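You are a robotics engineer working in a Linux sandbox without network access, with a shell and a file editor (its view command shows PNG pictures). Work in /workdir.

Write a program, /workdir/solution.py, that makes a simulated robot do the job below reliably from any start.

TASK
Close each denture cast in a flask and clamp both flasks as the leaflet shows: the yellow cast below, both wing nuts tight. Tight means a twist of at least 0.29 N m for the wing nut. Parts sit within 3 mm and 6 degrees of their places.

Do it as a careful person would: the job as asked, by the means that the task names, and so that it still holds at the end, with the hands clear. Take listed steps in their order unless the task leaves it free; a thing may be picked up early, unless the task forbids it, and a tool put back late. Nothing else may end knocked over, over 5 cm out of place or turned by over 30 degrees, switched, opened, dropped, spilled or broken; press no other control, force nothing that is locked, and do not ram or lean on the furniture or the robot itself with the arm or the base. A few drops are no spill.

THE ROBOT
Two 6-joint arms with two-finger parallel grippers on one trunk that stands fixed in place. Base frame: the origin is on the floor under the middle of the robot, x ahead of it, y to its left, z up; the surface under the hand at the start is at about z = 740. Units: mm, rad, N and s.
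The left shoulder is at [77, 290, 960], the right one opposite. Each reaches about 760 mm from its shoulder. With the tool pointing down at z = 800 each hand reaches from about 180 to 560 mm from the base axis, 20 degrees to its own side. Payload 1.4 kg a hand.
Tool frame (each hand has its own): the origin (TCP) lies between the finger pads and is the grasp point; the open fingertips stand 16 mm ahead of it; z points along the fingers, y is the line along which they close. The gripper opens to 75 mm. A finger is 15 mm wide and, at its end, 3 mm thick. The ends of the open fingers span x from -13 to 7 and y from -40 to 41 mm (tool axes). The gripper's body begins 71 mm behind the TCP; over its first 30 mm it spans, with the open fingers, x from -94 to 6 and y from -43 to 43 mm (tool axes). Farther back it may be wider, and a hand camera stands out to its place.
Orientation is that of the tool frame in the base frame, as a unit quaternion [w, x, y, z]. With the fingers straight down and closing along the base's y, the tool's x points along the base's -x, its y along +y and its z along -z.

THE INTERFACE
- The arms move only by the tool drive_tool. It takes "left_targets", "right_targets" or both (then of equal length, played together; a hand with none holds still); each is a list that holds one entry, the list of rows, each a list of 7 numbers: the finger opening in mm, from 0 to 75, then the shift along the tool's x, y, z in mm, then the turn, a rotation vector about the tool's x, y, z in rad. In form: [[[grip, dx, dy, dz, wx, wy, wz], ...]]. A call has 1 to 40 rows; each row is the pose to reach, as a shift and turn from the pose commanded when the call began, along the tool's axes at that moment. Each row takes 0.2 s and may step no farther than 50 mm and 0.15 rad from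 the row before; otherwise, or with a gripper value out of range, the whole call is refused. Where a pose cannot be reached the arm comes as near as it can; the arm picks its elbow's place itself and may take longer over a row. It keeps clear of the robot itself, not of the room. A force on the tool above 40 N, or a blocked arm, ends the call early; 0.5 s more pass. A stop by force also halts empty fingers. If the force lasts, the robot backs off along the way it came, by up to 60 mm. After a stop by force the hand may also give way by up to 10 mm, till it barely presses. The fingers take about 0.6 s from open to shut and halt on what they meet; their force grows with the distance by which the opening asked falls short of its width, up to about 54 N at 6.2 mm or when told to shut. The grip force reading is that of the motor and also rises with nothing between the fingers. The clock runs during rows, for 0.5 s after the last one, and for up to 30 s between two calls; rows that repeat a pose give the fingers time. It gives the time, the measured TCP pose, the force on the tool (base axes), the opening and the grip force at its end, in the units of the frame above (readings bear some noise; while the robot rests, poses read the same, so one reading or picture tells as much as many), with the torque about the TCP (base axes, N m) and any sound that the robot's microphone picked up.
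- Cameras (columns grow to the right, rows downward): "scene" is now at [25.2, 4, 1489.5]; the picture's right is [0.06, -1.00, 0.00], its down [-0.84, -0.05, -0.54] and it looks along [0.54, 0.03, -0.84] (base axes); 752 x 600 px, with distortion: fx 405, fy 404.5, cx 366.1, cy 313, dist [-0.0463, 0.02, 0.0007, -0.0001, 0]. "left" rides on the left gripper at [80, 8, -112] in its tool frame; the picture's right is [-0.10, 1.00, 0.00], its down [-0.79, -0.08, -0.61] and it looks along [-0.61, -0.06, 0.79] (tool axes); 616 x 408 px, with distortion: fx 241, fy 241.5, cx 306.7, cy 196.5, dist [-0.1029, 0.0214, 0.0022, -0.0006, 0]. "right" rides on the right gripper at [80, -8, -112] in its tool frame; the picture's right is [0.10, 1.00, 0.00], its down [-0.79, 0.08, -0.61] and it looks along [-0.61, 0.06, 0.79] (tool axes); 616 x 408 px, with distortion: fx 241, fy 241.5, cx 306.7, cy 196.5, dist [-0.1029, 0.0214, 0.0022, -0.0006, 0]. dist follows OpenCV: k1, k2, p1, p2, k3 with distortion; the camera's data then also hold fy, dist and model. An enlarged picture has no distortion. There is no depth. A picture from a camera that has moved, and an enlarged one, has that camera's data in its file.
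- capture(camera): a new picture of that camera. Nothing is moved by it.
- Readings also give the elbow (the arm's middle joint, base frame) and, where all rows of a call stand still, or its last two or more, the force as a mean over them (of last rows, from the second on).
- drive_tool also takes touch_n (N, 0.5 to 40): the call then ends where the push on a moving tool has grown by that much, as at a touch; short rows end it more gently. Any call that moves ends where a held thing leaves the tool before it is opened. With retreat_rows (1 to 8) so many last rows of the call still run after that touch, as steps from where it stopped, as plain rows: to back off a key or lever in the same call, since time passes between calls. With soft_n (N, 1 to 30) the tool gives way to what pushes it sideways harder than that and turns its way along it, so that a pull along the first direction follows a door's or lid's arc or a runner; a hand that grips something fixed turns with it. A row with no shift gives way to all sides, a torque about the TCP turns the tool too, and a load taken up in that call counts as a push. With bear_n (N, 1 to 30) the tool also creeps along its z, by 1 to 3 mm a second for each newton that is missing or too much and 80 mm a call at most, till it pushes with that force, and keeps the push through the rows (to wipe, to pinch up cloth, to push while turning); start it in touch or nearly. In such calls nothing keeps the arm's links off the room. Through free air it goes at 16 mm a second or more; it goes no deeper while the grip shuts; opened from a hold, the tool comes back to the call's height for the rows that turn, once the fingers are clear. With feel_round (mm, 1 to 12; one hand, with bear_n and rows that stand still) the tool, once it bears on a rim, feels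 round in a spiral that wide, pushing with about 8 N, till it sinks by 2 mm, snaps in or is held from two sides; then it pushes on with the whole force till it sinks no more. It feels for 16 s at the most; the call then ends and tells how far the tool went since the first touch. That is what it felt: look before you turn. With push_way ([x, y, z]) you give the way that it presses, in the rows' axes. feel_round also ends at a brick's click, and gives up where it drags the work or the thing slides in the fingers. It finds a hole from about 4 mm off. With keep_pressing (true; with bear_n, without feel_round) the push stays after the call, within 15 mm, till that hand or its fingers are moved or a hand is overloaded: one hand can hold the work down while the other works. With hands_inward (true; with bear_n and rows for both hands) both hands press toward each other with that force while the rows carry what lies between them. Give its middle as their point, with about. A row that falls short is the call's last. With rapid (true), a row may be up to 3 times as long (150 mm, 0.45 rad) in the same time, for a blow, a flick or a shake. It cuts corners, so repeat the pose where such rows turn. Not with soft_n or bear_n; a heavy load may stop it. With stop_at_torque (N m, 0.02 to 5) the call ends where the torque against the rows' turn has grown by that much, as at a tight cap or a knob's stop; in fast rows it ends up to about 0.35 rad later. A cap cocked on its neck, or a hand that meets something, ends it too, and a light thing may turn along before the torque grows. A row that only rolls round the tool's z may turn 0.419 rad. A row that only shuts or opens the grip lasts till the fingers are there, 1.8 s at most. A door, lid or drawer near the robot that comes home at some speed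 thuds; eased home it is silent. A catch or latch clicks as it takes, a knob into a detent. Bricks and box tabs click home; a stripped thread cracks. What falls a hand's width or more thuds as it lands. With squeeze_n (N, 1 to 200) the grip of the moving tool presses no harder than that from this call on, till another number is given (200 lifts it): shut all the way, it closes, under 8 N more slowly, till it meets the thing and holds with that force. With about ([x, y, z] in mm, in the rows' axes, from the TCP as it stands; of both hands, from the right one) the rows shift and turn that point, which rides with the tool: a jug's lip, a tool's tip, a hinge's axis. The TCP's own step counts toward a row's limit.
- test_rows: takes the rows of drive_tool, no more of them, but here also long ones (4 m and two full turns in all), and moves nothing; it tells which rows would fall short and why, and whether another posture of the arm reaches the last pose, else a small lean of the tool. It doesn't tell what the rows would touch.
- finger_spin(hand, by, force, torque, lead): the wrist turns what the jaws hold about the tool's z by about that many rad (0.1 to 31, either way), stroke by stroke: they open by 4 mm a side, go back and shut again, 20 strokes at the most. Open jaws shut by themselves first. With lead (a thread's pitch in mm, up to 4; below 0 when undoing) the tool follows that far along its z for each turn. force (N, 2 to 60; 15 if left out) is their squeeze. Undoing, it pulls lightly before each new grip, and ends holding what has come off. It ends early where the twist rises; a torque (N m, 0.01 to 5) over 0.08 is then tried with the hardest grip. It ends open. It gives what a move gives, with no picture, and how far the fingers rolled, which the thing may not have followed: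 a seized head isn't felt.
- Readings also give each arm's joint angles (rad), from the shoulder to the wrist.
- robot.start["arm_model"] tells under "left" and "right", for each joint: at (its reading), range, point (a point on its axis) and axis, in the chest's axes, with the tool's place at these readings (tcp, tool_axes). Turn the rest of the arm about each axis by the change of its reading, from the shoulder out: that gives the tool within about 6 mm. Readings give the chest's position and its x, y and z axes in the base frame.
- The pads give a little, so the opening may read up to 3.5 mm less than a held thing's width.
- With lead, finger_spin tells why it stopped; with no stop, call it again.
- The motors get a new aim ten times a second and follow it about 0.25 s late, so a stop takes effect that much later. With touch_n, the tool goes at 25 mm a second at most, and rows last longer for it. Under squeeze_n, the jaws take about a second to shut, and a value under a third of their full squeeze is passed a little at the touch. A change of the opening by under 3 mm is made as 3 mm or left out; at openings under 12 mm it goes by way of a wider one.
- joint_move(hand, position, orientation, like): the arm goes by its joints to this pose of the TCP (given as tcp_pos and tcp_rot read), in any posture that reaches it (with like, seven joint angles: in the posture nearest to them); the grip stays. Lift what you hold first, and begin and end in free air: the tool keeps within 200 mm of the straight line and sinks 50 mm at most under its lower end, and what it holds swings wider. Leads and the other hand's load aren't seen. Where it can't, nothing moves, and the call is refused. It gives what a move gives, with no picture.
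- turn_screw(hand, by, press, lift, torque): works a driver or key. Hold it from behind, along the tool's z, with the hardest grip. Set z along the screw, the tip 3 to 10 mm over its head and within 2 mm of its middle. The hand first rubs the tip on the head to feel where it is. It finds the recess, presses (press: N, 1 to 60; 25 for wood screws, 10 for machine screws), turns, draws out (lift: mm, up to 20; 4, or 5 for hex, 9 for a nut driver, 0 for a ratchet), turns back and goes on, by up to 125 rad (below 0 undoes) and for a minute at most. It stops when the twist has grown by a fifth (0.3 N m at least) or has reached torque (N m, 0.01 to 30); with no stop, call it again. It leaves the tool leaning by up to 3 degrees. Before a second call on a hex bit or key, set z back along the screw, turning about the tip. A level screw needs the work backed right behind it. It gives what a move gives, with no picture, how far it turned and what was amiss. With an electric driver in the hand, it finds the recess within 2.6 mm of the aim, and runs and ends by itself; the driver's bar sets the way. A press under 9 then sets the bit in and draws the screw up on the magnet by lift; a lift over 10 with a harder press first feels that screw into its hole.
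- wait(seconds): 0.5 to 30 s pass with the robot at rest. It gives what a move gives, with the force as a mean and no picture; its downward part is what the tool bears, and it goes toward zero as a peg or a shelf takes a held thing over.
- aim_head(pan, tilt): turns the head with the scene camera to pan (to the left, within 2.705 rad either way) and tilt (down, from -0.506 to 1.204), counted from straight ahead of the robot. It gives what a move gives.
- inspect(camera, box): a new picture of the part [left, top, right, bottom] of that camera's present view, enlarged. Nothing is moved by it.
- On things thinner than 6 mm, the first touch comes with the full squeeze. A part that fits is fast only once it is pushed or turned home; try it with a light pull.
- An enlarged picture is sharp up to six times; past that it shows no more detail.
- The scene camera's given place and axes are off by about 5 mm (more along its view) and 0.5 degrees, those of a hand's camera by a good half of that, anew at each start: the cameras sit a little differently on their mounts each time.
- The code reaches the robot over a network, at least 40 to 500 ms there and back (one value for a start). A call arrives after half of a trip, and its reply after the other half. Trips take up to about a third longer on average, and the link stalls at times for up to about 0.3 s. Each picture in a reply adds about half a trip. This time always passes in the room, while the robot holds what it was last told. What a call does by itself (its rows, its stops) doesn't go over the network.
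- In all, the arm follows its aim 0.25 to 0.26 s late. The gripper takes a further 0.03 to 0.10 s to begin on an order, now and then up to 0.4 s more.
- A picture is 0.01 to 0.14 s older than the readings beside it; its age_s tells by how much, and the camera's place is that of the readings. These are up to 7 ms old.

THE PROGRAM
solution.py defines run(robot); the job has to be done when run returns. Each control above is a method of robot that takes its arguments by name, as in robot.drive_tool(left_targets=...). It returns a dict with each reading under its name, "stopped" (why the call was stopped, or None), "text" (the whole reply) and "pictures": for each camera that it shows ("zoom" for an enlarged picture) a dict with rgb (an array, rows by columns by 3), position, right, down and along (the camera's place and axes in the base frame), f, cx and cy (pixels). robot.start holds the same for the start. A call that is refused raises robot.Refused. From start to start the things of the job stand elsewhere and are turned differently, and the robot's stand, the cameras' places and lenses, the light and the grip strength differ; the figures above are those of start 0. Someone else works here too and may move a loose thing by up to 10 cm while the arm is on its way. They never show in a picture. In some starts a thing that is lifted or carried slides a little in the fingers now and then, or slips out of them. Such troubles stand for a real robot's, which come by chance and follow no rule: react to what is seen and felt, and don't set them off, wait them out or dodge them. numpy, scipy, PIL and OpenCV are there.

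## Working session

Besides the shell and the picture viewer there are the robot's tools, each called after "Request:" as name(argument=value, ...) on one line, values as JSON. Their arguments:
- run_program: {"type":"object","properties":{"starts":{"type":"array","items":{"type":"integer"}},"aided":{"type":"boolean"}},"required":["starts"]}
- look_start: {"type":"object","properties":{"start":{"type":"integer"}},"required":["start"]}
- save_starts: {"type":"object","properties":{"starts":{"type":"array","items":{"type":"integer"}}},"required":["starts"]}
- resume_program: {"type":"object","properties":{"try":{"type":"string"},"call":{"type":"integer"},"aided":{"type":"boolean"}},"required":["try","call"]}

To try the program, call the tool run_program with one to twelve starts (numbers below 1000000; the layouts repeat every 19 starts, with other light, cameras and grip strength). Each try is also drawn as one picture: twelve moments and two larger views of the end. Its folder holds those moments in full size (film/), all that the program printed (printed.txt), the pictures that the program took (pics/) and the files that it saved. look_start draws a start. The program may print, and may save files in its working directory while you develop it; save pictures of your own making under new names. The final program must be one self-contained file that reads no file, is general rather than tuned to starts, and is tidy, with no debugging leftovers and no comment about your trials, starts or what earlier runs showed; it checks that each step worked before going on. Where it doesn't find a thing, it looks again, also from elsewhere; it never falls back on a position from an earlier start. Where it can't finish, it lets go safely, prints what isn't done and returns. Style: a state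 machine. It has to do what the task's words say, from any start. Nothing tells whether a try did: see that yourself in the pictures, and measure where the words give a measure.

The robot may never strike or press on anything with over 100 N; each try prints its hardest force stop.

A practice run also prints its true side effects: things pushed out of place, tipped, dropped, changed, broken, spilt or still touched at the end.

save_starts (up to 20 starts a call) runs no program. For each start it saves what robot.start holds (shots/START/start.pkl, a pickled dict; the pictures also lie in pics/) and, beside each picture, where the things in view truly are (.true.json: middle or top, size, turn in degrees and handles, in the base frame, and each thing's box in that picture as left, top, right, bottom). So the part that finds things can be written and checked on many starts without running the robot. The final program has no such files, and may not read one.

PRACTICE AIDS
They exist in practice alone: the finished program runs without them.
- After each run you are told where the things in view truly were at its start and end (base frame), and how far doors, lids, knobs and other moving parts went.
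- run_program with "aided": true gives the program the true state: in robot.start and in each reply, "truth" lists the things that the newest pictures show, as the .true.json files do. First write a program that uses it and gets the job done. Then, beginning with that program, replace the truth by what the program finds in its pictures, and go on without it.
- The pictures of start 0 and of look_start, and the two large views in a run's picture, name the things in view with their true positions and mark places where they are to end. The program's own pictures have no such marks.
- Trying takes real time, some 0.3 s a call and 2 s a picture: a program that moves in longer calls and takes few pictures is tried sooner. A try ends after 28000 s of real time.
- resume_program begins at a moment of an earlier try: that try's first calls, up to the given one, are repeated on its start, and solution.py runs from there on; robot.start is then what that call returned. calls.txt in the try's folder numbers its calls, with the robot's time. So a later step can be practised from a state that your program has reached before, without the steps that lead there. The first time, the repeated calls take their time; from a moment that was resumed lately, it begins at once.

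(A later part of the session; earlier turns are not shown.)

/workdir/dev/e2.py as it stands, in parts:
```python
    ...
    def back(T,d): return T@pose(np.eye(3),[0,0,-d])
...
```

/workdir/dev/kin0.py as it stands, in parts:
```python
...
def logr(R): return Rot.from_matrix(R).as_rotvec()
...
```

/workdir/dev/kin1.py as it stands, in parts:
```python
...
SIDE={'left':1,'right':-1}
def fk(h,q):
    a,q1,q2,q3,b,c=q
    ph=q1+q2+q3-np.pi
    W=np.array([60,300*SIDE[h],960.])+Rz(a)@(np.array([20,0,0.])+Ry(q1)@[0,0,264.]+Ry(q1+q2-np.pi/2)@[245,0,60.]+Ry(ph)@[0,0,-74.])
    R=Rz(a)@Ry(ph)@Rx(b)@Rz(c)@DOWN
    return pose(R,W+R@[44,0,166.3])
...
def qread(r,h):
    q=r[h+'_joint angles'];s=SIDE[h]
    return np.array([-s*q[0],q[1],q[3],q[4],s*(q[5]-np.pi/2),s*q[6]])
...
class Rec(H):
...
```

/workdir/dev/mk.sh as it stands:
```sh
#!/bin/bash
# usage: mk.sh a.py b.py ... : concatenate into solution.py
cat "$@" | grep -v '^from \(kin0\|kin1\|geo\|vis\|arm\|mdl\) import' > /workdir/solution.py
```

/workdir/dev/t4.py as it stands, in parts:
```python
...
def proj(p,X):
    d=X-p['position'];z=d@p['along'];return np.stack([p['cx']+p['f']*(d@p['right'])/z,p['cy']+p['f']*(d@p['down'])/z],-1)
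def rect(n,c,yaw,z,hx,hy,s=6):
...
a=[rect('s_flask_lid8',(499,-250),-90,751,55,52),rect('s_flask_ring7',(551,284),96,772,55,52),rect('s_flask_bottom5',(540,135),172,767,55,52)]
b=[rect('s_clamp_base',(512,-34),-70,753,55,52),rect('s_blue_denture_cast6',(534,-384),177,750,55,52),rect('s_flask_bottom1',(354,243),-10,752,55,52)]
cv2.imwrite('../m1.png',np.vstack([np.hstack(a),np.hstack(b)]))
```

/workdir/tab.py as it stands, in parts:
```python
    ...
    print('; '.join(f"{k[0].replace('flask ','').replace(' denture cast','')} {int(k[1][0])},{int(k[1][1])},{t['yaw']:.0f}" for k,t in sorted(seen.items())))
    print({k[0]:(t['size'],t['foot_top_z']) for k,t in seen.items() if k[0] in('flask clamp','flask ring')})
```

View /workdir/m1.png

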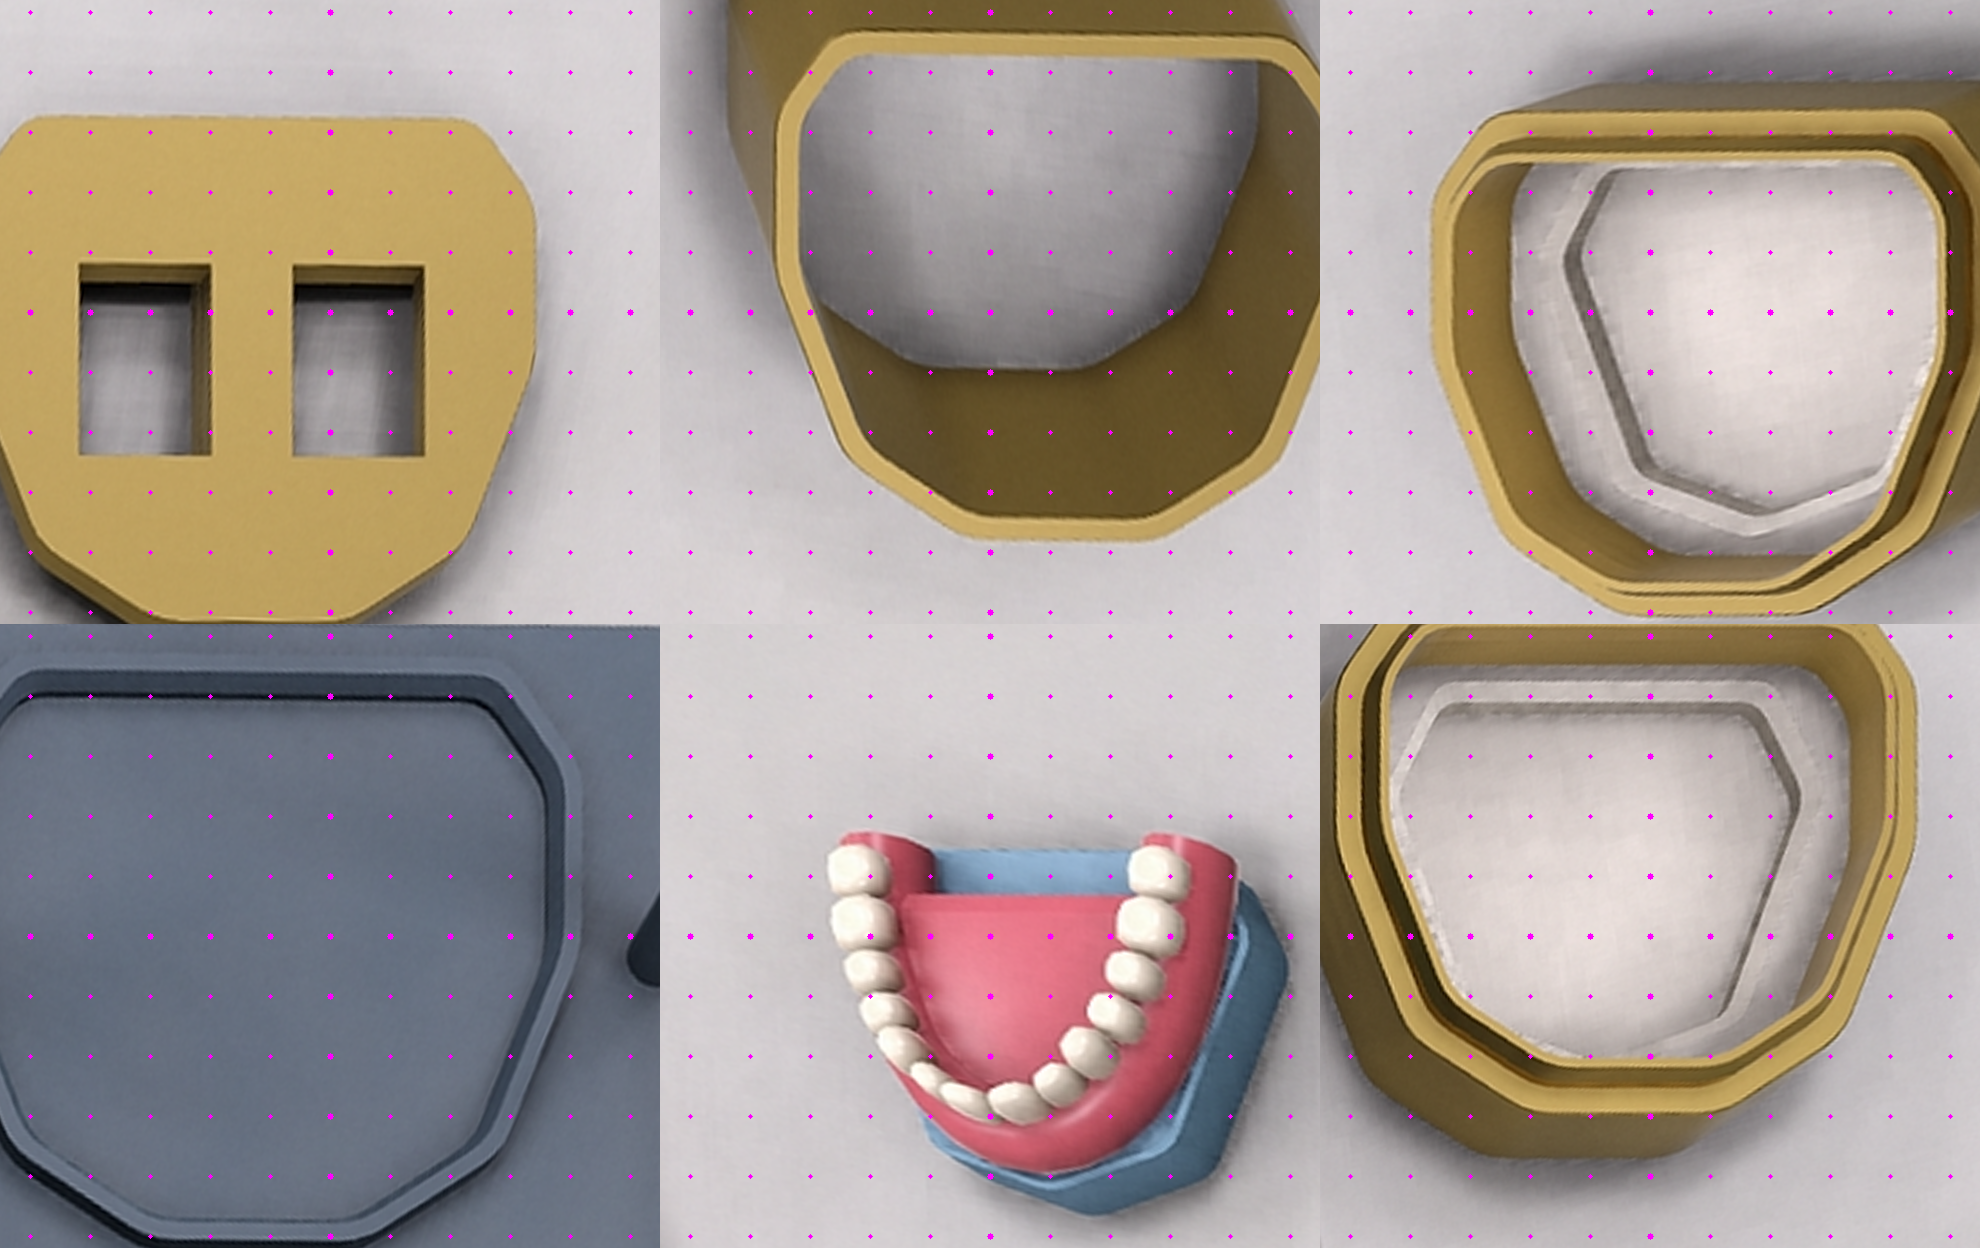

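```bash
cd /workdir/dev; cat > t5.py <<'E'
import cv2,numpy as np
R='../runs/005_start7/'
def c(n,x,y,w,s): 
    im=cv2.imread(R+n+'.png'); h=int(w*.75); x=int(np.clip(x-w//2,0,im.shape[1]-w)); y=int(np.clip(y-h//2,0,im.shape[0]-h))
    return cv2.resize(im[y:y+h,x:x+w],(640,480),interpolation=cv2.INTER_CUBIC)
a=[c('h_bottom2_z',308,150,440,0),c('h_nut_z',308,80,220,0),c('h_spring_z',250,110,220,0)]
b=[c('s_wing_nut14',340,290,200,0),c('s_clamp_top',560,210,200,0),c('s_green_spring12',340,290,200,0)]
cv2.imwrite('../m1.png',np.vstack([np.hstack(a),np.hstack(b)]))
E
python3 t5.py
```

```text
(no output)
```

View /workdir/m1.png

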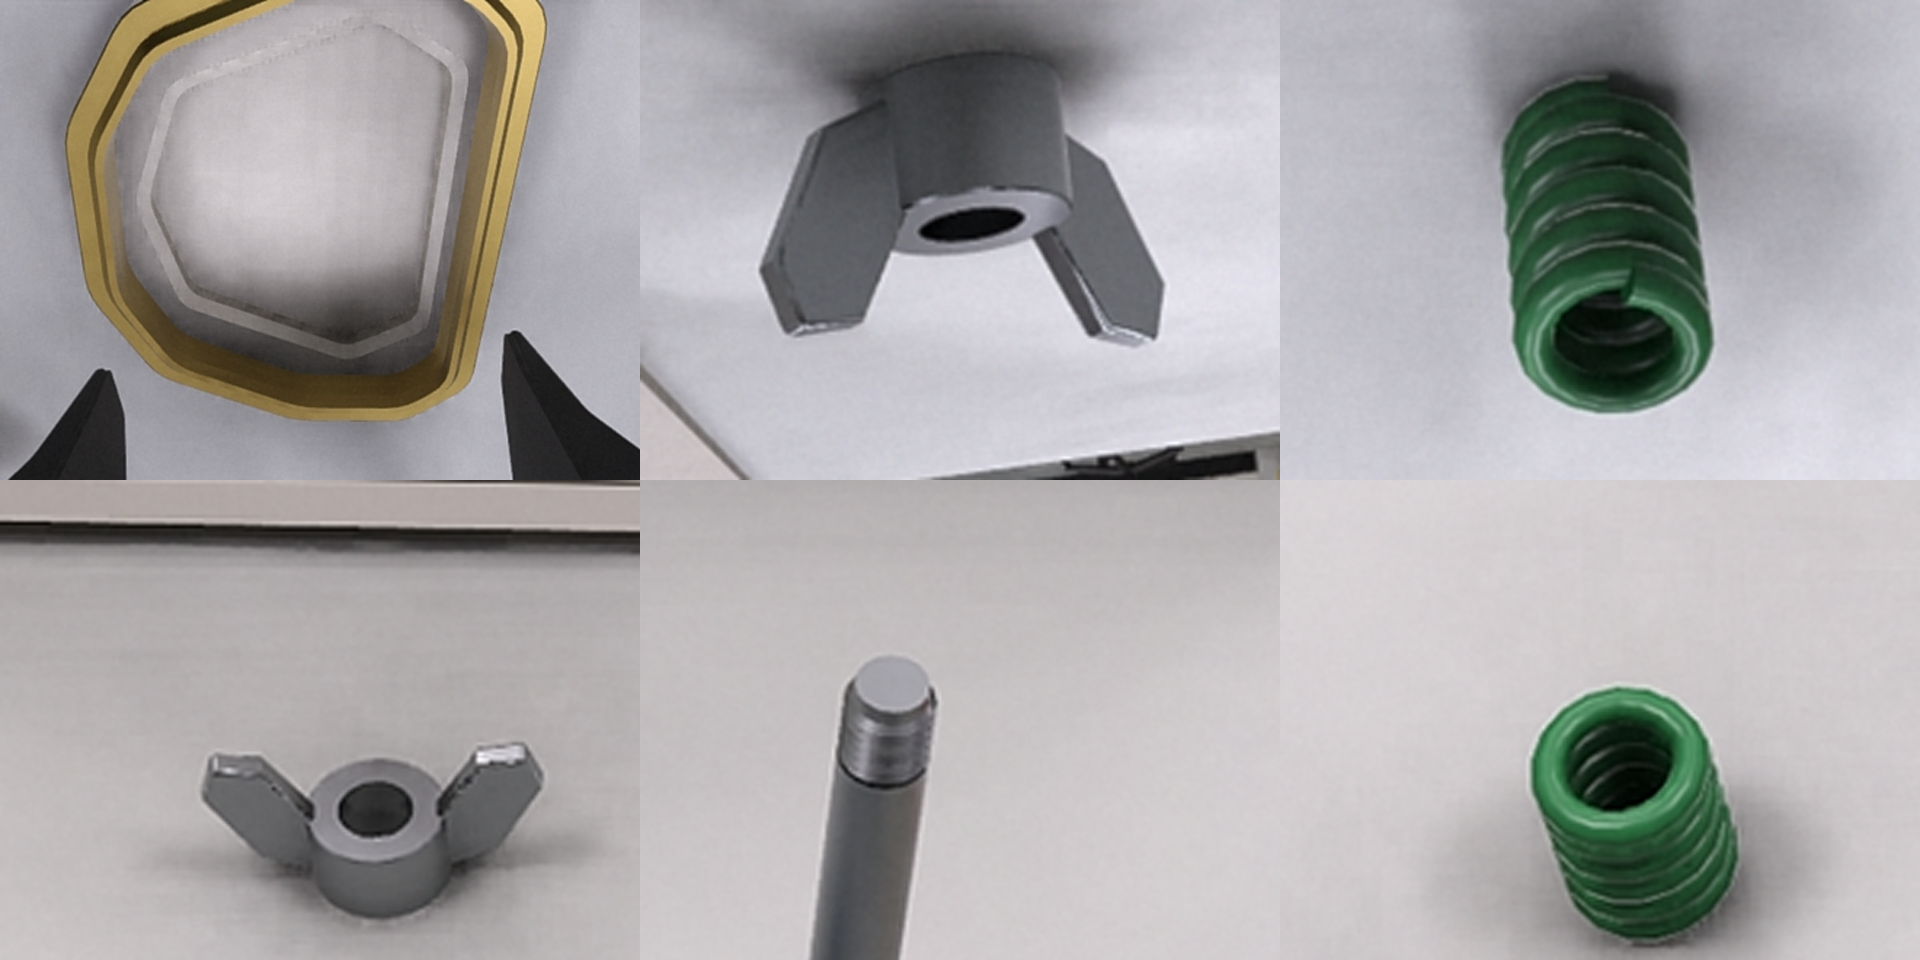

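```bash
cd /workdir/dev; cat > geo.py <<'E'
"""Packs two denture flasks and clamps them.  Units: mm, rad, N, s."""
import math

import cv2
import numpy as np
from scipy import ndimage

# ---------------------------------------------------------------- poses

TABLE = 740.0
UP = np.array([0.0, 0.0, 1.0])
rad = math.radians
norm = np.linalg.norm


def rot(vector):
    return cv2.Rodrigues(np.asarray(vector, float))[0]


def rotvec(R):
    skew = np.array([R[2, 1] - R[1, 2], R[0, 2] - R[2, 0], R[1, 0] - R[0, 1]]) / 2
    sine, cosine = norm(skew), (np.trace(R) - 1) / 2
    if sine < 1e-6:
        return skew if cosine > 0 else cv2.Rodrigues(np.ascontiguousarray(R))[0].ravel()
    return skew * math.atan2(sine, cosine) / sine


def rot_x(a):
    c, s = math.cos(a), math.sin(a)
    return np.array([[1, 0, 0], [0, c, -s], [0, s, c]])


def rot_y(a):
    c, s = math.cos(a), math.sin(a)
    return np.array([[c, 0, s], [0, 1, 0], [-s, 0, c]])


def rot_z(a):
    c, s = math.cos(a), math.sin(a)
    return np.array([[c, -s, 0], [s, c, 0], [0, 0, 1]])


def pose(R=None, p=(0, 0, 0)):
    T = np.eye(4)
    if R is not None:
        T[:3, :3] = R
    T[:3, 3] = p
    return T


def shift(x=0.0, y=0.0, z=0.0):
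    return pose(None, (x, y, z))


def flat(x, y, yaw, z=TABLE):
    return pose(rot_z(yaw), (x, y, z))


def inv(T):
    return pose(T[:3, :3].T, -T[:3, :3].T @ T[:3, 3])


def apply(T, points):
    return np.asarray(points, float) @ T[:3, :3].T + T[:3, 3]


def nudged(T, step):
    """T shifted by step[:3] and turned about its own origin by step[3:], along the outer axes."""
    return pose(rot(step[3:]) @ T[:3, :3], T[:3, 3] + step[:3])


def gap(T, start):
    """The step that nudges start onto T."""
    return np.concatenate([T[:3, 3] - start[:3, 3], rotvec(T[:3, :3] @ start[:3, :3].T)])


def yaw_of(T):
    return math.atan2(T[1, 0] - T[0, 1], T[0, 0] + T[1, 1])


def tilt_of(T):
    return math.acos(np.clip(T[2, 2], -1, 1))


def wrap(a, period=2 * math.pi):
    return (a + period / 2) % period - period / 2


def unit(v):
    return v / np.maximum(norm(v, axis=-1, keepdims=True), 1e-9)


E
cat > mdl.py <<'E'
from geo import *
# ---------------------------------------------------------------- shapes

BENCH = (205, 205, 205)
BRASS = (200, 168, 98)
PLASTER = (205, 200, 198)
SLATE = (102, 116, 136)
STEEL = (160, 160, 165)
RED = (215, 85, 85)
GREEN = (50, 135, 75)
GUM = (215, 95, 115)
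TOOTH = (232, 222, 208)
YELLOW = (218, 182, 108)
BLUE = (125, 165, 205)
BLACK = (55, 53, 56)


class Shape:
    """Flat faces with colours, and the edges between them."""

    def __init__(self):
        self.faces, self.colours, self.edges, self.sides, self.creased = [], [], [], [], []

    def loft(self, loops, colours, smooth=(), mute=(), faceted=False):
        """Skins anticlockwise loops that follow a profile outward, up and inward again.

        Smooth loops show only as outlines, mute ones never; faceted shows the seams as well.
        """
        first, n = len(self.faces), len(loops[0])
        bands = len(loops) - 1
        closed = np.allclose(loops[0], loops[-1])
        for k in range(bands):
            low, high = loops[k], loops[k + 1]
            for i in range(n):
                j = (i + 1) % n
                self.faces.append([low[i], low[j], high[j], high[i]])
                self.colours.append(colours[k] if isinstance(colours, list) else colours)
                self._edge(low[j], high[j], first + k * n + i, first + k * n + j, faceted)
                if (k or closed) and k not in mute:
                    self._edge(low[i], low[j], first + (k - 1) % bands * n + i, first + k * n + i,
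                               k not in smooth)
        return self

    def _edge(self, a, b, face, other, creased):
        self.edges.append([a, b])
        self.sides.append([face, other])
        self.creased.append(creased)

    def finish(self, spacing=3.0):
        self.faces, self.colours = np.array(self.faces, float), np.array(self.colours, float)
        self.edges, sides = np.array(self.edges, float), np.array(self.sides)
        self.normals = unit(np.cross(self.faces[:, 2] - self.faces[:, 0], self.faces[:, 3] - self.faces[:, 1]))
        span = self.edges[:, 1] - self.edges[:, 0]
        length = norm(span, axis=1)
        bend = (self.normals[sides[:, 0]] * self.normals[sides[:, 1]]).sum(1)
        repaint = (self.colours[sides[:, 0]] != self.colours[sides[:, 1]]).any(1)
        count = np.where((length > 0.8) & ((bend < 0.999) | repaint), np.ceil(length / spacing), 0).astype(int)
        self.on_edge = np.repeat(np.arange(len(count)), count)
        self.at = np.concatenate([(np.arange(c) + 0.5) / max(c, 1) for c in count])
        self.points = self.edges[self.on_edge, 0] + self.at[:, None] * span[self.on_edge]
        self.ways = unit(span)[self.on_edge]
        self.weights = (length / np.maximum(count, 1) / spacing)[self.on_edge]
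        self.between = sides[self.on_edge]
        self.crease = np.array(self.creased)[self.on_edge]
        corners = self.faces.reshape(-1, 3)
        self.low, self.high = corners.min(0), corners.max(0)
        self.middle = (self.low + self.high) / 2
        self.radius = norm(corners - self.middle, axis=1).max()
        return self


def level(xy, z):
    return np.column_stack([xy, np.full(len(xy), float(z))])


def hub(loop):
    return np.tile(loop.mean(0), (len(loop), 1))


def circle(radius, z, x=0.0, y=0.0, n=16):
    a = np.arange(n) * 2 * math.pi / n
    return level(np.column_stack([x + radius * np.cos(a), y + radius * np.sin(a)]), z)


def mirrored(half):
    """A polygon from its right half, listed from front to back."""
    half = np.array(half, float)
    return np.vstack([half, half[::-1][half[::-1, 0] > 0] * [-1, 1]])


def outline(corners, z, grow=0.0, rounding=0.0):
    """A convex polygon grown outward, with its corners rounded, as a loop at height z."""
    corners = np.array(corners, float)
    way = unit(np.roll(corners, -1, 0) - corners)
    after = np.column_stack([way[:, 1], -way[:, 0]])
    before = np.roll(after, 1, 0)
    mitre = (before + after) / (1 + (before * after).sum(1))[:, None]
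    if not rounding:
        return level(corners + grow * mitre, z)
    radius = max(rounding + grow, 0.5)
    centre = corners + (grow - radius) * mitre
    arcs = [centre + radius * way for way in (before, unit(before + after), after)]
    return level(np.stack(arcs, 1).reshape(-1, 2), z)


def rectangle(half_x, half_y):
    return [(half_x, -half_y), (half_x, half_y), (-half_x, half_y), (-half_x, -half_y)]


def solid(shape, loops, colour, **options):
    return shape.loft([hub(loops[0])] + loops + [hub(loops[-1])], colour, **options)


def tube(shape, loops, colour, **options):
    return shape.loft(loops + loops[:1], colour, **options)


E
cat > par.py <<'E'
from mdl import *
P0=dict(d0x=16.6,d0y=-43.8,d1x=36.2,d1y=-31.2,d2x=48,d2y=2.5,d3y=27,d4x=37.5,d4y=41,dr=8,
 ring_h=32,ring_w=3.6,ring_ch=.3,
 b_h=22,b_top=27,b_l0=4.2,b_l1=4.8,b_in=6.2,b_pl=12,b_c=3.2,b_cz=10,b_fl=6,b_gap=0.6,b_dy=0,
 c0y=-32,c1x=21.5,c1y=-24,c2x=33,c2y=9.5,c3x=26,c3y=25,
 l_z=5,l_top=11,l_p0=6,l_p1=4.2,l_bar=7,l_hx=29,l_hy=16,l_hc=0,
 k_x=86,k_y=56,k_r=10,k_h=10,k_rim=14,k_g0=.8,k_g1=3.6,k_g2=6,k_gz=11,k_dy=0,post=66,post_r=5,post_h=196,post_t=192.5,tip_r=4,
 p_x=83,p_y=24,p_r=10,p_h=10,p_hole=6,y_x=83,y_y=13,y_r=10,y_h=12,y_hole=6,
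 s_r=10.5,s_in=6,s_h=30,n_r=10,n_h=12,n_in=5,w_t=2,w0z=2,w1x=18,w1z=7,w2x=24,w2z=19,w3x=22,w3z=23,w4x=15.5,w4z=23,w5x=9.5,w5z=12,
 c_h=9,c_h2=11,c_in=2.5)
def shapes(p,only=None):
    g=type('P',(),p)
    D=mirrored([(g.d0x,g.d0y),(g.d1x,g.d1y),(g.d2x,g.d2y),(g.d2x,g.d3y),(g.d4x,g.d4y)])
    d=lambda z,grow=0,dy=0: outline(D+[0,dy],z,grow,g.dr)
    C=mirrored([(0,g.c0y),(g.c1x,g.c1y),(g.c2x,g.c2y),(g.c3x,g.c3y)])
    c=lambda z,grow=0,dy=0: outline(C+[0,dy],z,grow)
    S={}
    def want(n): return only is None or n in only
    if want('ring'): S['ring']=tube(Shape(),[d(0),d(g.ring_h),d(g.ring_h,-g.ring_w),d(0,-g.ring_w)],BRASS)
    if want('bottom'):
        s=Shape().loft([hub(d(0)),d(0),d(g.b_h),d(g.b_h,-g.b_l0),d(g.b_top,-g.b_l1),d(g.b_top,-g.b_in),d(g.b_pl,-g.b_in),d(g.b_pl,-g.b_in-3)],[BRASS]*6+[PLASTER])
        s.loft([c(g.b_pl,g.b_c+2,g.b_dy),c(g.b_pl,g.b_c,g.b_dy),c(g.b_cz,g.b_gap,g.b_dy),c(g.b_fl,g.b_gap,g.b_dy),hub(c(g.b_fl))],PLASTER,mute=(1,2,3))
        S['bottom']=s
    if want('lid'):
        s=Shape().loft([d(0,-g.l_p0-3),d(0,-g.l_p0),d(g.l_z,-g.l_p1),d(g.l_z),d(g.l_top),d(g.l_top,-5)],BRASS)
        for (x0,x1,y0,y1) in[(-g.l_bar,g.l_bar,-g.l_hy+g.l_hc,g.l_hy+g.l_hc)]:
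            solid(s,[outline([(x1,y0),(x1,y1),(x0,y1),(x0,y0)],z) for z in(g.l_z,g.l_top)],BRASS)
        hx,y0,y1=g.l_hx,g.l_hc-g.l_hy,g.l_hc+g.l_hy
        s.loft([level(np.array([(30,-32),(41,33),(-41,33),(-30,-32)]),g.l_top),outline([(hx,y0),(hx,y1),(-hx,y1),(-hx,y0)],g.l_top),outline([(hx,y0),(hx,y1),(-hx,y1),(-hx,y0)],g.l_z)],BRASS)
        s.loft([level(np.array([(18,-41),(31,-31),(-31,-31),(-18,-41)]),g.l_top),hub(level(np.array([(0,-35)]*4),g.l_top))],BRASS)
        s.loft([level(np.array([(41,32),(36,38),(-36,38),(-41,32)]),g.l_top),hub(level(np.array([(0,35)]*4),g.l_top))],BRASS)
        for k in(1,-1): s.loft([level(np.array([(31*k,-29),(45*k,3),(45*k,28),(36*k,32)][::k]),g.l_top),hub(level(np.array([(38*k,3)]*4),g.l_top))],BRASS)
        S['lid']=s
    if want('clamp'):
        s=solid(Shape(),[outline(rectangle(g.k_x,g.k_y),z,0,g.k_r) for z in(0,g.k_h)],SLATE)
        s.loft([d(g.k_h,g.k_g2,g.k_dy),d(g.k_rim,g.k_g2,g.k_dy),d(g.k_rim,g.k_g1,g.k_dy),d(g.k_gz,g.k_g0,g.k_dy),d(g.k_h,g.k_g0,g.k_dy)],SLATE)
        for x in(-g.post,g.post): solid(s,[circle(g.post_r,g.k_h,x),circle(g.post_r,g.post_t,x),circle(g.tip_r,g.post_t,x),circle(g.tip_r,g.post_h,x)],STEEL,mute=(3,))
        S['clamp']=s
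    for n,k,col in(('plate','p',STEEL),('yoke','y',RED)):
        if want(n):
            h=p[k+'_h'];s=solid(Shape(),[outline(rectangle(p[k+'_x'],p[k+'_y']),z,0,p[k+'_r']) for z in(0,h)],col)
            for x in(-g.post,g.post): s.loft([circle(p[k+'_hole']+1,h+.05,x),circle(p[k+'_hole'],h+.05,x),circle(0,h+.05,x)],[col,tuple(np.array(col)*.35)])
            S[n]=s
    if want('spring'): S['spring']=tube(Shape(),[circle(g.s_r-1.5,0),circle(g.s_r,2),circle(g.s_r,g.s_h-2),circle(g.s_r-1.5,g.s_h),circle(g.s_in+1.5,g.s_h),circle(g.s_in,g.s_h-2),circle(g.s_in,0)],GREEN,smooth=range(7))
    if want('nut'):
        s=tube(Shape(),[circle(g.n_r,0),circle(g.n_r,g.n_h),circle(g.n_in,g.n_h),circle(g.n_in,0)],[STEEL,STEEL,(70,70,70),STEEL])
        w=np.array([(9.5,g.w0z),(g.w1x,g.w1z),(g.w2x,g.w2z),(g.w3x,g.w3z),(g.w4x,g.w4z),(g.w5x,g.w5z)])
        for k in(1,-1): solid(s,[np.column_stack([k*w[:,0],np.full(6,k*y),w[:,1]]) for y in(g.w_t,-g.w_t)],STEEL,smooth=(1,2))
        S['nut']=s
    return {n:s.finish(1.5 if n in('nut','spring') else 3) for n,s in S.items()}
E
cat > vis.py <<'E'
from mdl import *
# ---------------------------------------------------------------- fitting shapes to pictures

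# Brightness and two colour contrasts, from relative changes of red, green and blue.
CONTRAST = np.array([[0.35, 0.45, 0.2], [1.2, 0.0, -1.2], [-0.9, 1.8, -0.9]]).T


class Body:
    """A shape at a pose."""

    def __init__(self, kind, shape, T):
        self.kind, self.shape, self.T = kind, shape, T

    @property
    def middle(self):
        return apply(self.T, self.shape.middle)


class View:
    """A picture free of distortion, with its camera's pose (x right, y down, z along)."""

    def __init__(self, picture):
        self.f, self.centre = picture['f'], np.array([picture['cx'], picture['cy']])
        rgb = picture['rgb']
        if picture.get('dist') is not None:
            lens = np.array([[self.f, 0, self.centre[0]], [0, picture['fy'], self.centre[1]], [0, 0, 1]])
            ideal = lens.copy()
            ideal[1, 1] = self.f
            rgb = cv2.undistort(rgb, lens, np.asarray(picture['dist']), None, ideal)
        self.rgb = cv2.GaussianBlur(rgb.astype(np.float32), (0, 0), 0.7)
        self.size = np.array(rgb.shape[1::-1])
        u, _, v = np.linalg.svd(np.column_stack([picture['right'], picture['down'], picture['along']]))
        self.T = pose(u @ v, picture['position'])
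        self.hidden = None

    def pixels(self, local):
        return self.centre + self.f * local[..., :2] / np.maximum(local[..., 2:], 1.0)

    def project(self, points):
        return self.pixels(apply(inv(self.T), points))

    def rays(self, pixels):
        xy = (np.asarray(pixels, float) - self.centre) / self.f
        return np.concatenate([xy, np.ones(xy.shape[:-1] + (1,))], -1)

    def on_level(self, pixels, z):
        rays = self.rays(pixels) @ self.T[:3, :3].T
        return self.T[:3, 3] + rays * ((z - self.T[2, 3]) / np.minimum(rays[..., 2:], -1e-3))

    def sample(self, pixels):
        grid = pixels.astype(np.float32)
        return cv2.remap(self.rgb, grid[..., 0], grid[..., 1], cv2.INTER_LINEAR, borderMode=cv2.BORDER_REPLICATE)

    def shows(self, pixels, border=4):
        inside = ((pixels > border) & (pixels < self.size - border - 1)).all(-1)
        if self.hidden is not None:
            u, v = np.clip(pixels, 0, self.size - 1).astype(int).T
            inside &= ~self.hidden[v, u]
        return inside


def shaded(body):
    upward = body.shape.normals @ body.T[2, :3]
    light = np.where(upward > 0, 0.55 + 0.45 * upward, 0.55 + 0.2 * upward)[:, None]
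    colours = body.shape.colours
    peak = colours.max(1, keepdims=True)
    return peak * light * (colours / peak) ** (1.6 - 0.6 * light)


def trace(view, bodies, pixels):
    """Depth and colour of the nearest face at each pixel; the bench where there is none."""
    rays = view.rays(pixels).astype(np.float32)
    nearness, colour = np.zeros(len(rays)), np.tile(np.array(BENCH, float) * 0.9, (len(rays), 1))
    to_camera = inv(view.T)
    for body in bodies:
        T = to_camera @ body.T
        middle = apply(T, body.shape.middle)
        near = np.flatnonzero(norm(np.cross(unit(rays), middle), axis=1) < body.shape.radius)
        if not len(near):
            continue
        faces, normals = apply(T, body.shape.faces), body.shape.normals @ T[:3, :3].T
        offset = (faces[:, 0] * normals).sum(1)
        front = np.flatnonzero(offset < -1e-6)
        if not len(front):
            continue
        faces = faces[front]
        walls = np.cross(np.roll(faces, -1, 1) - faces, faces).astype(np.float32)
        some = rays[near]
        inside = some @ walls[:, 0].T <= 1e-3
        for k in range(1, 4):
            inside &= some @ walls[:, k].T <= 1e-3
        inverse = (some @ (normals[front] / offset[front, None]).astype(np.float32).T) * inside
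        face = inverse.argmax(1)
        best = inverse[np.arange(len(near)), face]
        nearer = best > nearness[near]
        nearness[near[nearer]] = best[nearer]
        colour[near[nearer]] = shaded(body)[front[face[nearer]]]
    return 1 / np.maximum(nearness, 1e-9), colour


def contrast(a, b):
    return (2 * (a - b) / (a + b + 30)) @ CONTRAST


class Edges:
    """The points of a body's edges that a view should show, and the contrast across each."""

    def __init__(self, view, body, others=(), most=600):
        shape, T = body.shape, inv(view.T) @ body.T
        facing = ((inv(T)[:3, 3] - shape.faces[:, 0]) * shape.normals).sum(1) > 0
        a, b = facing[shape.between].T
        local = apply(T, shape.points)
        pixels = view.pixels(local)
        index = np.flatnonzero(np.where(shape.crease, a | b, a != b) & (local[:, 2] > 25) & view.shows(pixels))
        if len(index) > most:
            index = index[np.linspace(0, len(index) - 1, most).astype(int)]
        local, pixels = local[index], pixels[index]
        along = view.pixels(local + shape.ways[index] @ T[:3, :3].T) - pixels
        across = unit(along[:, ::-1] * [1, -1])
        depth, colour = trace(view, [body] + [other for other in others if other is not body],
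                              np.vstack([pixels + across, pixels - across]))
        n = len(index)
        slack = 1.5 + 5 * local[:, 2] / view.f
        expected = contrast(colour[:n], colour[n:])
        seen = (abs(np.minimum(depth[:n], depth[n:]) - local[:, 2]) < slack) & (norm(expected, axis=1) > 0.12)
        self.view, self.body = view, body
        self.index, self.across, self.expected = index[seen], across[seen], expected[seen]
        self.points = shape.points[self.index]
        stretch = norm(along, axis=1) * local[:, 2] / view.f
        self.weights = (shape.weights[index] * np.minimum(stretch, 1))[seen]

    def __len__(self):
        return len(self.index)

    def pixels(self):
        return self.view.project(apply(self.body.T, self.points))

    def profile(self, reach, stride=1.0):
        """How well, and how steeply, the picture shows each edge at offsets across it."""
        offsets = np.arange(-reach - 1, reach + 2) * stride
        line = self.pixels()[:, None] + offsets[None, :, None] * self.across[:, None]
        along = self.across[:, None, ::-1] * [1.5, -1.5]
        rgb = (self.view.sample(line - along) + self.view.sample(line) + self.view.sample(line + along)) / 3
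        seen = contrast(rgb[:, 2:], rgb[:, :-2])
        size = norm(self.expected, axis=1)[:, None]
        match = (seen * self.expected[:, None]).sum(2) / size
        miss = np.sqrt(np.maximum((seen ** 2).sum(2) - match ** 2, 0))
        good = np.maximum(match - 0.5 * miss, 0)
        return good / (good + 0.04 + 0.1 * size), match * (rgb[:, 2:] + rgb[:, :-2]).sum(2)

    def find(self, reach):
        """Looks for each edge within reach pixels; sets found (pixels), offset and quality."""
        quality, slope = self.profile(reach + 1)
        peak = (slope[:, 1:-1] >= slope[:, :-2]) & (slope[:, 1:-1] > slope[:, 2:])
        offsets = np.arange(-reach, reach + 1)
        best = (quality[:, 1:-1] * peak * np.exp(-0.5 * (offsets / reach) ** 2)).argmax(1)
        rows = np.arange(len(best))
        a, b, c = slope[rows, best], slope[rows, best + 1], slope[rows, best + 2]
        self.offset = offsets[best] + np.clip(0.5 * (a - c) / np.minimum(a - 2 * b + c, -1e-6), -0.5, 0.5)
        self.quality = np.clip(2.5 * quality[rows, best + 1] - 0.3, 0, 1) * peak[rows, best]
        self.found = self.pixels() + self.offset[:, None] * self.across

    def slopes(self):
        """The edges' misses in pixels, and their change with a step of the body and of the camera."""
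        view, world = self.view, apply(self.body.T, self.points)
        local = apply(inv(view.T), world)
        miss = ((view.pixels(local) - self.found) * self.across).sum(1)
        sideways = view.f * self.across / local[:, 2:]
        pull = np.column_stack([sideways, -(sideways * local[:, :2]).sum(1) / local[:, 2]]) @ view.T[:3, :3].T
        return (miss, np.hstack([pull, np.cross(world - self.body.T[:3, 3], pull)]),
                -np.hstack([pull, np.cross(world - view.T[:3, 3], pull)]))

    def support(self, within=1.5):
        """The share of the edges that the picture shows where they should be."""
        if len(self) < 3:
            return 0.0
        self.find(3)
        hit = self.quality * np.exp(-0.5 * (self.offset / within) ** 2)
        return float(hit @ self.weights / self.weights.sum())


E
cat > dbg.py <<'E'
from vis import *
import pickle
def load(run):
    D={}
    for d in pickle.load(open(f'/workdir/runs/{run}/data.pkl','rb')):
        d['rgb']=cv2.imread(f'/workdir/runs/{run}/{d["name"]}.png')[:,:,::-1].copy(); D[d['name']]=d
    return D
def draw(view,bodies,s=2,crop=True,others=None):
    im=cv2.resize(view.rgb[:,:,::-1].astype(np.uint8),None,fx=s,fy=s,interpolation=cv2.INTER_CUBIC); al=[]
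    for b in bodies:
        e=Edges(view,b,others or bodies,2000)
        if len(e)<3: continue
        e.find(3); al.append(e.pixels())
        for p,q,o in zip(e.pixels(),e.quality,e.offset):
            cv2.circle(im,tuple((((p+.5)*s-.5)*8).astype(int).tolist()),10,(0,255,0) if q>.3 and abs(o)<1.2 else (0,0,255),-1,cv2.LINE_AA,3)
    if crop and al:
        al=np.vstack(al)*s;a=np.maximum(al.min(0)-30,0).astype(int);b=(al.max(0)+30).astype(int);im=im[a[1]:b[1],a[0]:b[0]]
    return im
def sheet(ims,cols,w,h,out='/workdir/m1.png'):
    t=[]
    for im in ims:
        k=min(w/im.shape[1],h/im.shape[0]);im=cv2.resize(im,(int(im.shape[1]*k),int(im.shape[0]*k)),interpolation=cv2.INTER_AREA if k<1 else cv2.INTER_CUBIC)
        t.append(np.pad(im,((0,h-im.shape[0]),(0,w-im.shape[1]),(0,0))))
    while len(t)%cols: t.append(np.zeros_like(t[0]))
    cv2.imwrite(out,np.vstack([np.hstack(t[i:i+cols]) for i in range(0,len(t),cols)]))
E
cat > t6.py <<'E'
from dbg import *
from par import *
import time
S=shapes(P0); print({n:(len(s.faces),len(s.points)) for n,s in S.items()})
D=load('005_start7')
K={'flask clamp':'clamp','flask bottom':'bottom','flask ring':'ring','flask lid':'lid','pressure plate':'plate','red yoke':'yoke','green spring':'spring','wing nut':'nut'}
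import json
th=json.load(open('../shots/7/pics/000_scene.true.json'))['things']
ims=[]
for i,t in enumerate(th):
    if t['name'] not in K: continue
    k=K[t['name']];n='s_clamp_base' if k=='clamp' else 's_%s%d'%(t['name'].replace(' ','_'),i)
    T=flat(*t['centre'][:2],rad(t['yaw']))@shift(-S[k].middle[0],-S[k].middle[1])
    b=Body(k,S[k],T);v=View(D[n]);t0=time.time()
    e=Edges(v,b);t1=time.time()
    if len(e)<5: print(k,'none');continue
    q,_=e.profile(25,2.)
    sh=np.stack(np.meshgrid(np.arange(-34,35,2.),np.arange(-34,35,2.)),-1).reshape(-1,2)
    idx=np.rint(sh@e.across.T/2).astype(int)+25
    sc=q[np.arange(len(e))[None],idx]@e.weights; s=sh[sc.argmax()]
    b.T[:3,3]=v.on_level(v.project(b.T[:3,3])+s,TABLE)
    for reach in(8,5,3,3):
        e=Edges(v,b);e.find(reach)
        for it in range(3):
            m,J,_=e.slopes();w=e.quality*e.weights/(1+(m/(reach/4))**2)
            J=J[:,[0,1,2,5]];st=np.zeros(6);st[[0,1,2,5]]=-np.linalg.solve(J.T@(J*w[:,None])+np.diag([0,0,.01,1]),J.T@(w*m));b.T=nudged(b.T,st)
    print(k,len(e),'%.3f'%(t1-t0),s,np.round(b.T[:3,3]-T[:3,3],1),round(math.degrees(wrap(yaw_of(b.T)-rad(t['yaw']))),1),round(e.support(),2))
    ims.append(draw(v,[b]))
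sheet(ims[:12],4,490,400)
E
python3 t6.py
```

```text
{'ring': (120, 1104), 'bottom': (238, 1112), 'lid': (186, 694), 'clamp': (316, 3059), 'plate': (100, 364), 'yoke': (100, 332), 'spring': (112, 976), 'nut': (100, 612)}
clamp none
bottom none
ring none
lid none
bottom none
ring none
lid none
plate none
yoke none
spring none
spring none
nut none
nut noneTraceback (most recent call last):
  File "/workdir/dev/t6.py", line 29, in <module>
    sheet(ims[:12],4,490,400)
    ~~~~~^^^^^^^^^^^^^^^^^^^^
  File "/workdir/dev/dbg.py", line 25, in sheet
    cv2.imwrite(out,np.vstack([np.hstack(t[i:i+cols]) for i in range(0,len(t),cols)]))
                    ~~~~~~~~~^^^^^^^^^^^^^^^^^^^^^^^^^^^^^^^^^^^^^^^^^^^^^^^^^^^^^^^^
    return _nx.concatenate(arrs, 0, dtype=dtype, casting=casting)
           ~~~~~~~~~~~~~~~^^^^^^^^^^^^^^^^^^^^^^^^^^^^^^^^^^^^^^^
ValueError: need at least one array to concatenate
```

```bash
cd /workdir/dev; sed -i 's/walls = np.cross(np.roll(faces, -1, 1) - faces, faces)/walls = np.cross(faces, np.roll(faces, -1, 1) - faces)/' vis.py; python3 t6.py
```

```text
{'ring': (120, 1104), 'bottom': (238, 1112), 'lid': (186, 694), 'clamp': (316, 3059), 'plate': (100, 364), 'yoke': (100, 332), 'spring': (112, 976), 'nut': (100, 612)}
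clamp 446 0.002 [-28.  12.] [ 2.  -0.3 -2.9] -0.6 0.59
bottom 410 0.001 [-32.  16.] [ 2.6  2.1 -6.2] -0.1 0.7
ring 342 0.001 [-34.  10.] [ 0.1  0.1 -0.5] 0.4 0.9
lid 257 0.001 [-30.  20.] [ 4.7 -2.8 -8.9] -0.2 0.83
bottom 414 0.001 [-30.  12.] [ 5.2  0.2 -8.1] 0.3 0.76
ring 318 0.001 [-30.  12.] [ 2.4  1.3 -3. ] -0.7 0.89
lid 257 0.001 [-28.  20.] [ 5.9 -3.1 -9.5] -0.3 0.83
plate 240 0.001 [-32.  18.] [ 1.6 -1.1 -4. ] -0.8 0.83
yoke 224 0.001 [-28.  20.] [  7.9  -4.3 -10.4] -0.8 0.89
spring 114 0.001 [-28.  16.] [ 36.4  28.8 -46.8] 25.8 0.83
spring 85 0.001 [-26.  28.] [  6.1   2.4 -12.5] -6.7 0.33
nut 165 0.001 [-24.  16.] [ 6.6  2.5 -2.3] 0.1 0.79
nut 186 0.001 [-12.  28.] [-18.2  -2.3  21.5] -3.0 0.21
```

View /workdir/m1.png

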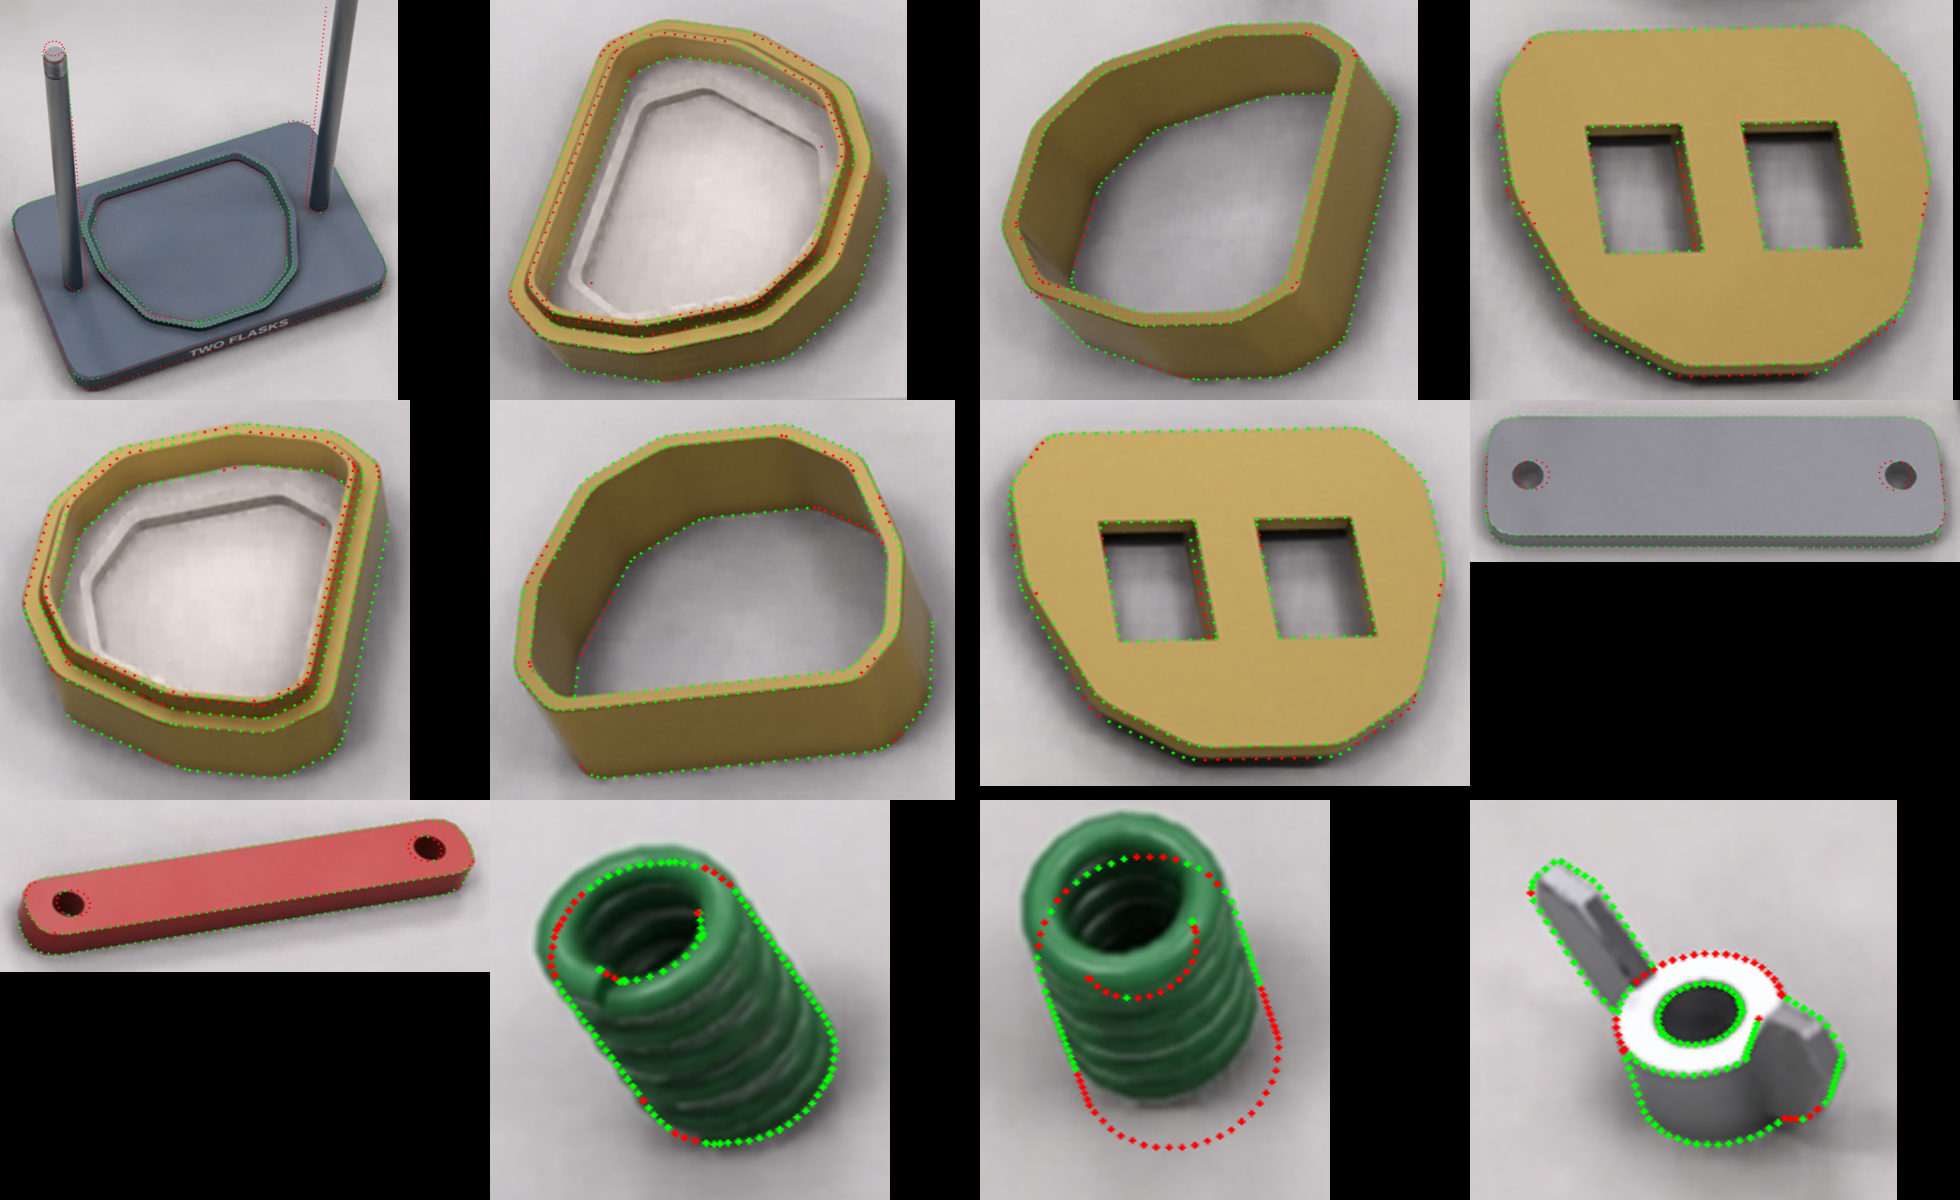

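```bash
cd /workdir/dev; cat > e3.py <<'E'
def run(robot):
    m=Rec(robot); L=[]
    def send(qs):
        kw={}
        for h in SIDE:
            rows=[]
            for q in qs:
                X=fk(h,q);D=np.linalg.inv(m.cmd[h])@X; rows.append([float(v) for v in (75,*D[:3,3],*logr(D[:3,:3]))])
            kw[h+'_targets']=[rows]; m.cmd[h]=X
        r=robot.drive_tool(**kw)
        L.append((r['time'],qs[-1],[qread(r,h) for h in SIDE],[r[h+'_tcp_pos'] for h in SIDE],[r[h+'_ft_force'] for h in SIDE]))
    q0=np.array([0,0.55,1.5,np.pi-2.05,0,0])
    for h in SIDE:
        T=fk(h,q0); r=robot.joint_move(hand=h,position=[float(v) for v in T[:3,3]],orientation=[0.,0.,1.,0.]); m.cmd[h]=T
        print(r['time'],qread(r,h)-q0)
    send([q0]); q=q0.copy()
    for sg in(1,-1,1):
        for k in range(14):
            q=q+sg*0.008*np.array([1,.7,-1,1,1,1]); send([q])
    for k in range(6): send([q]*10)
    for sg in(-1,1,-1,1):
        d=sg*0.25*np.array([1,.5,-.5,-1,1,1]); send([q+d*k/8 for k in range(1,9)]); q=q+d
        send([q]);send([q])
    for amp in (0.04,0.03):
        for rep in range(2):
            d=np.array([1,.5,-.5,-1,1,1])*(0.1 if rep==0 else -0.1); send([q+d*k/4 for k in range(1,5)]); q=q+d
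            send([q+amp*(1-k/12)*(1 if k%2==0 else -1)*np.array([.5,.4,.5,1,1,1]) for k in range(13)])
    pickle.dump(L,open('L.pkl','wb'))
E
./mk.sh kin0.py kin1.py e3.py
```

```text
(no output)
```

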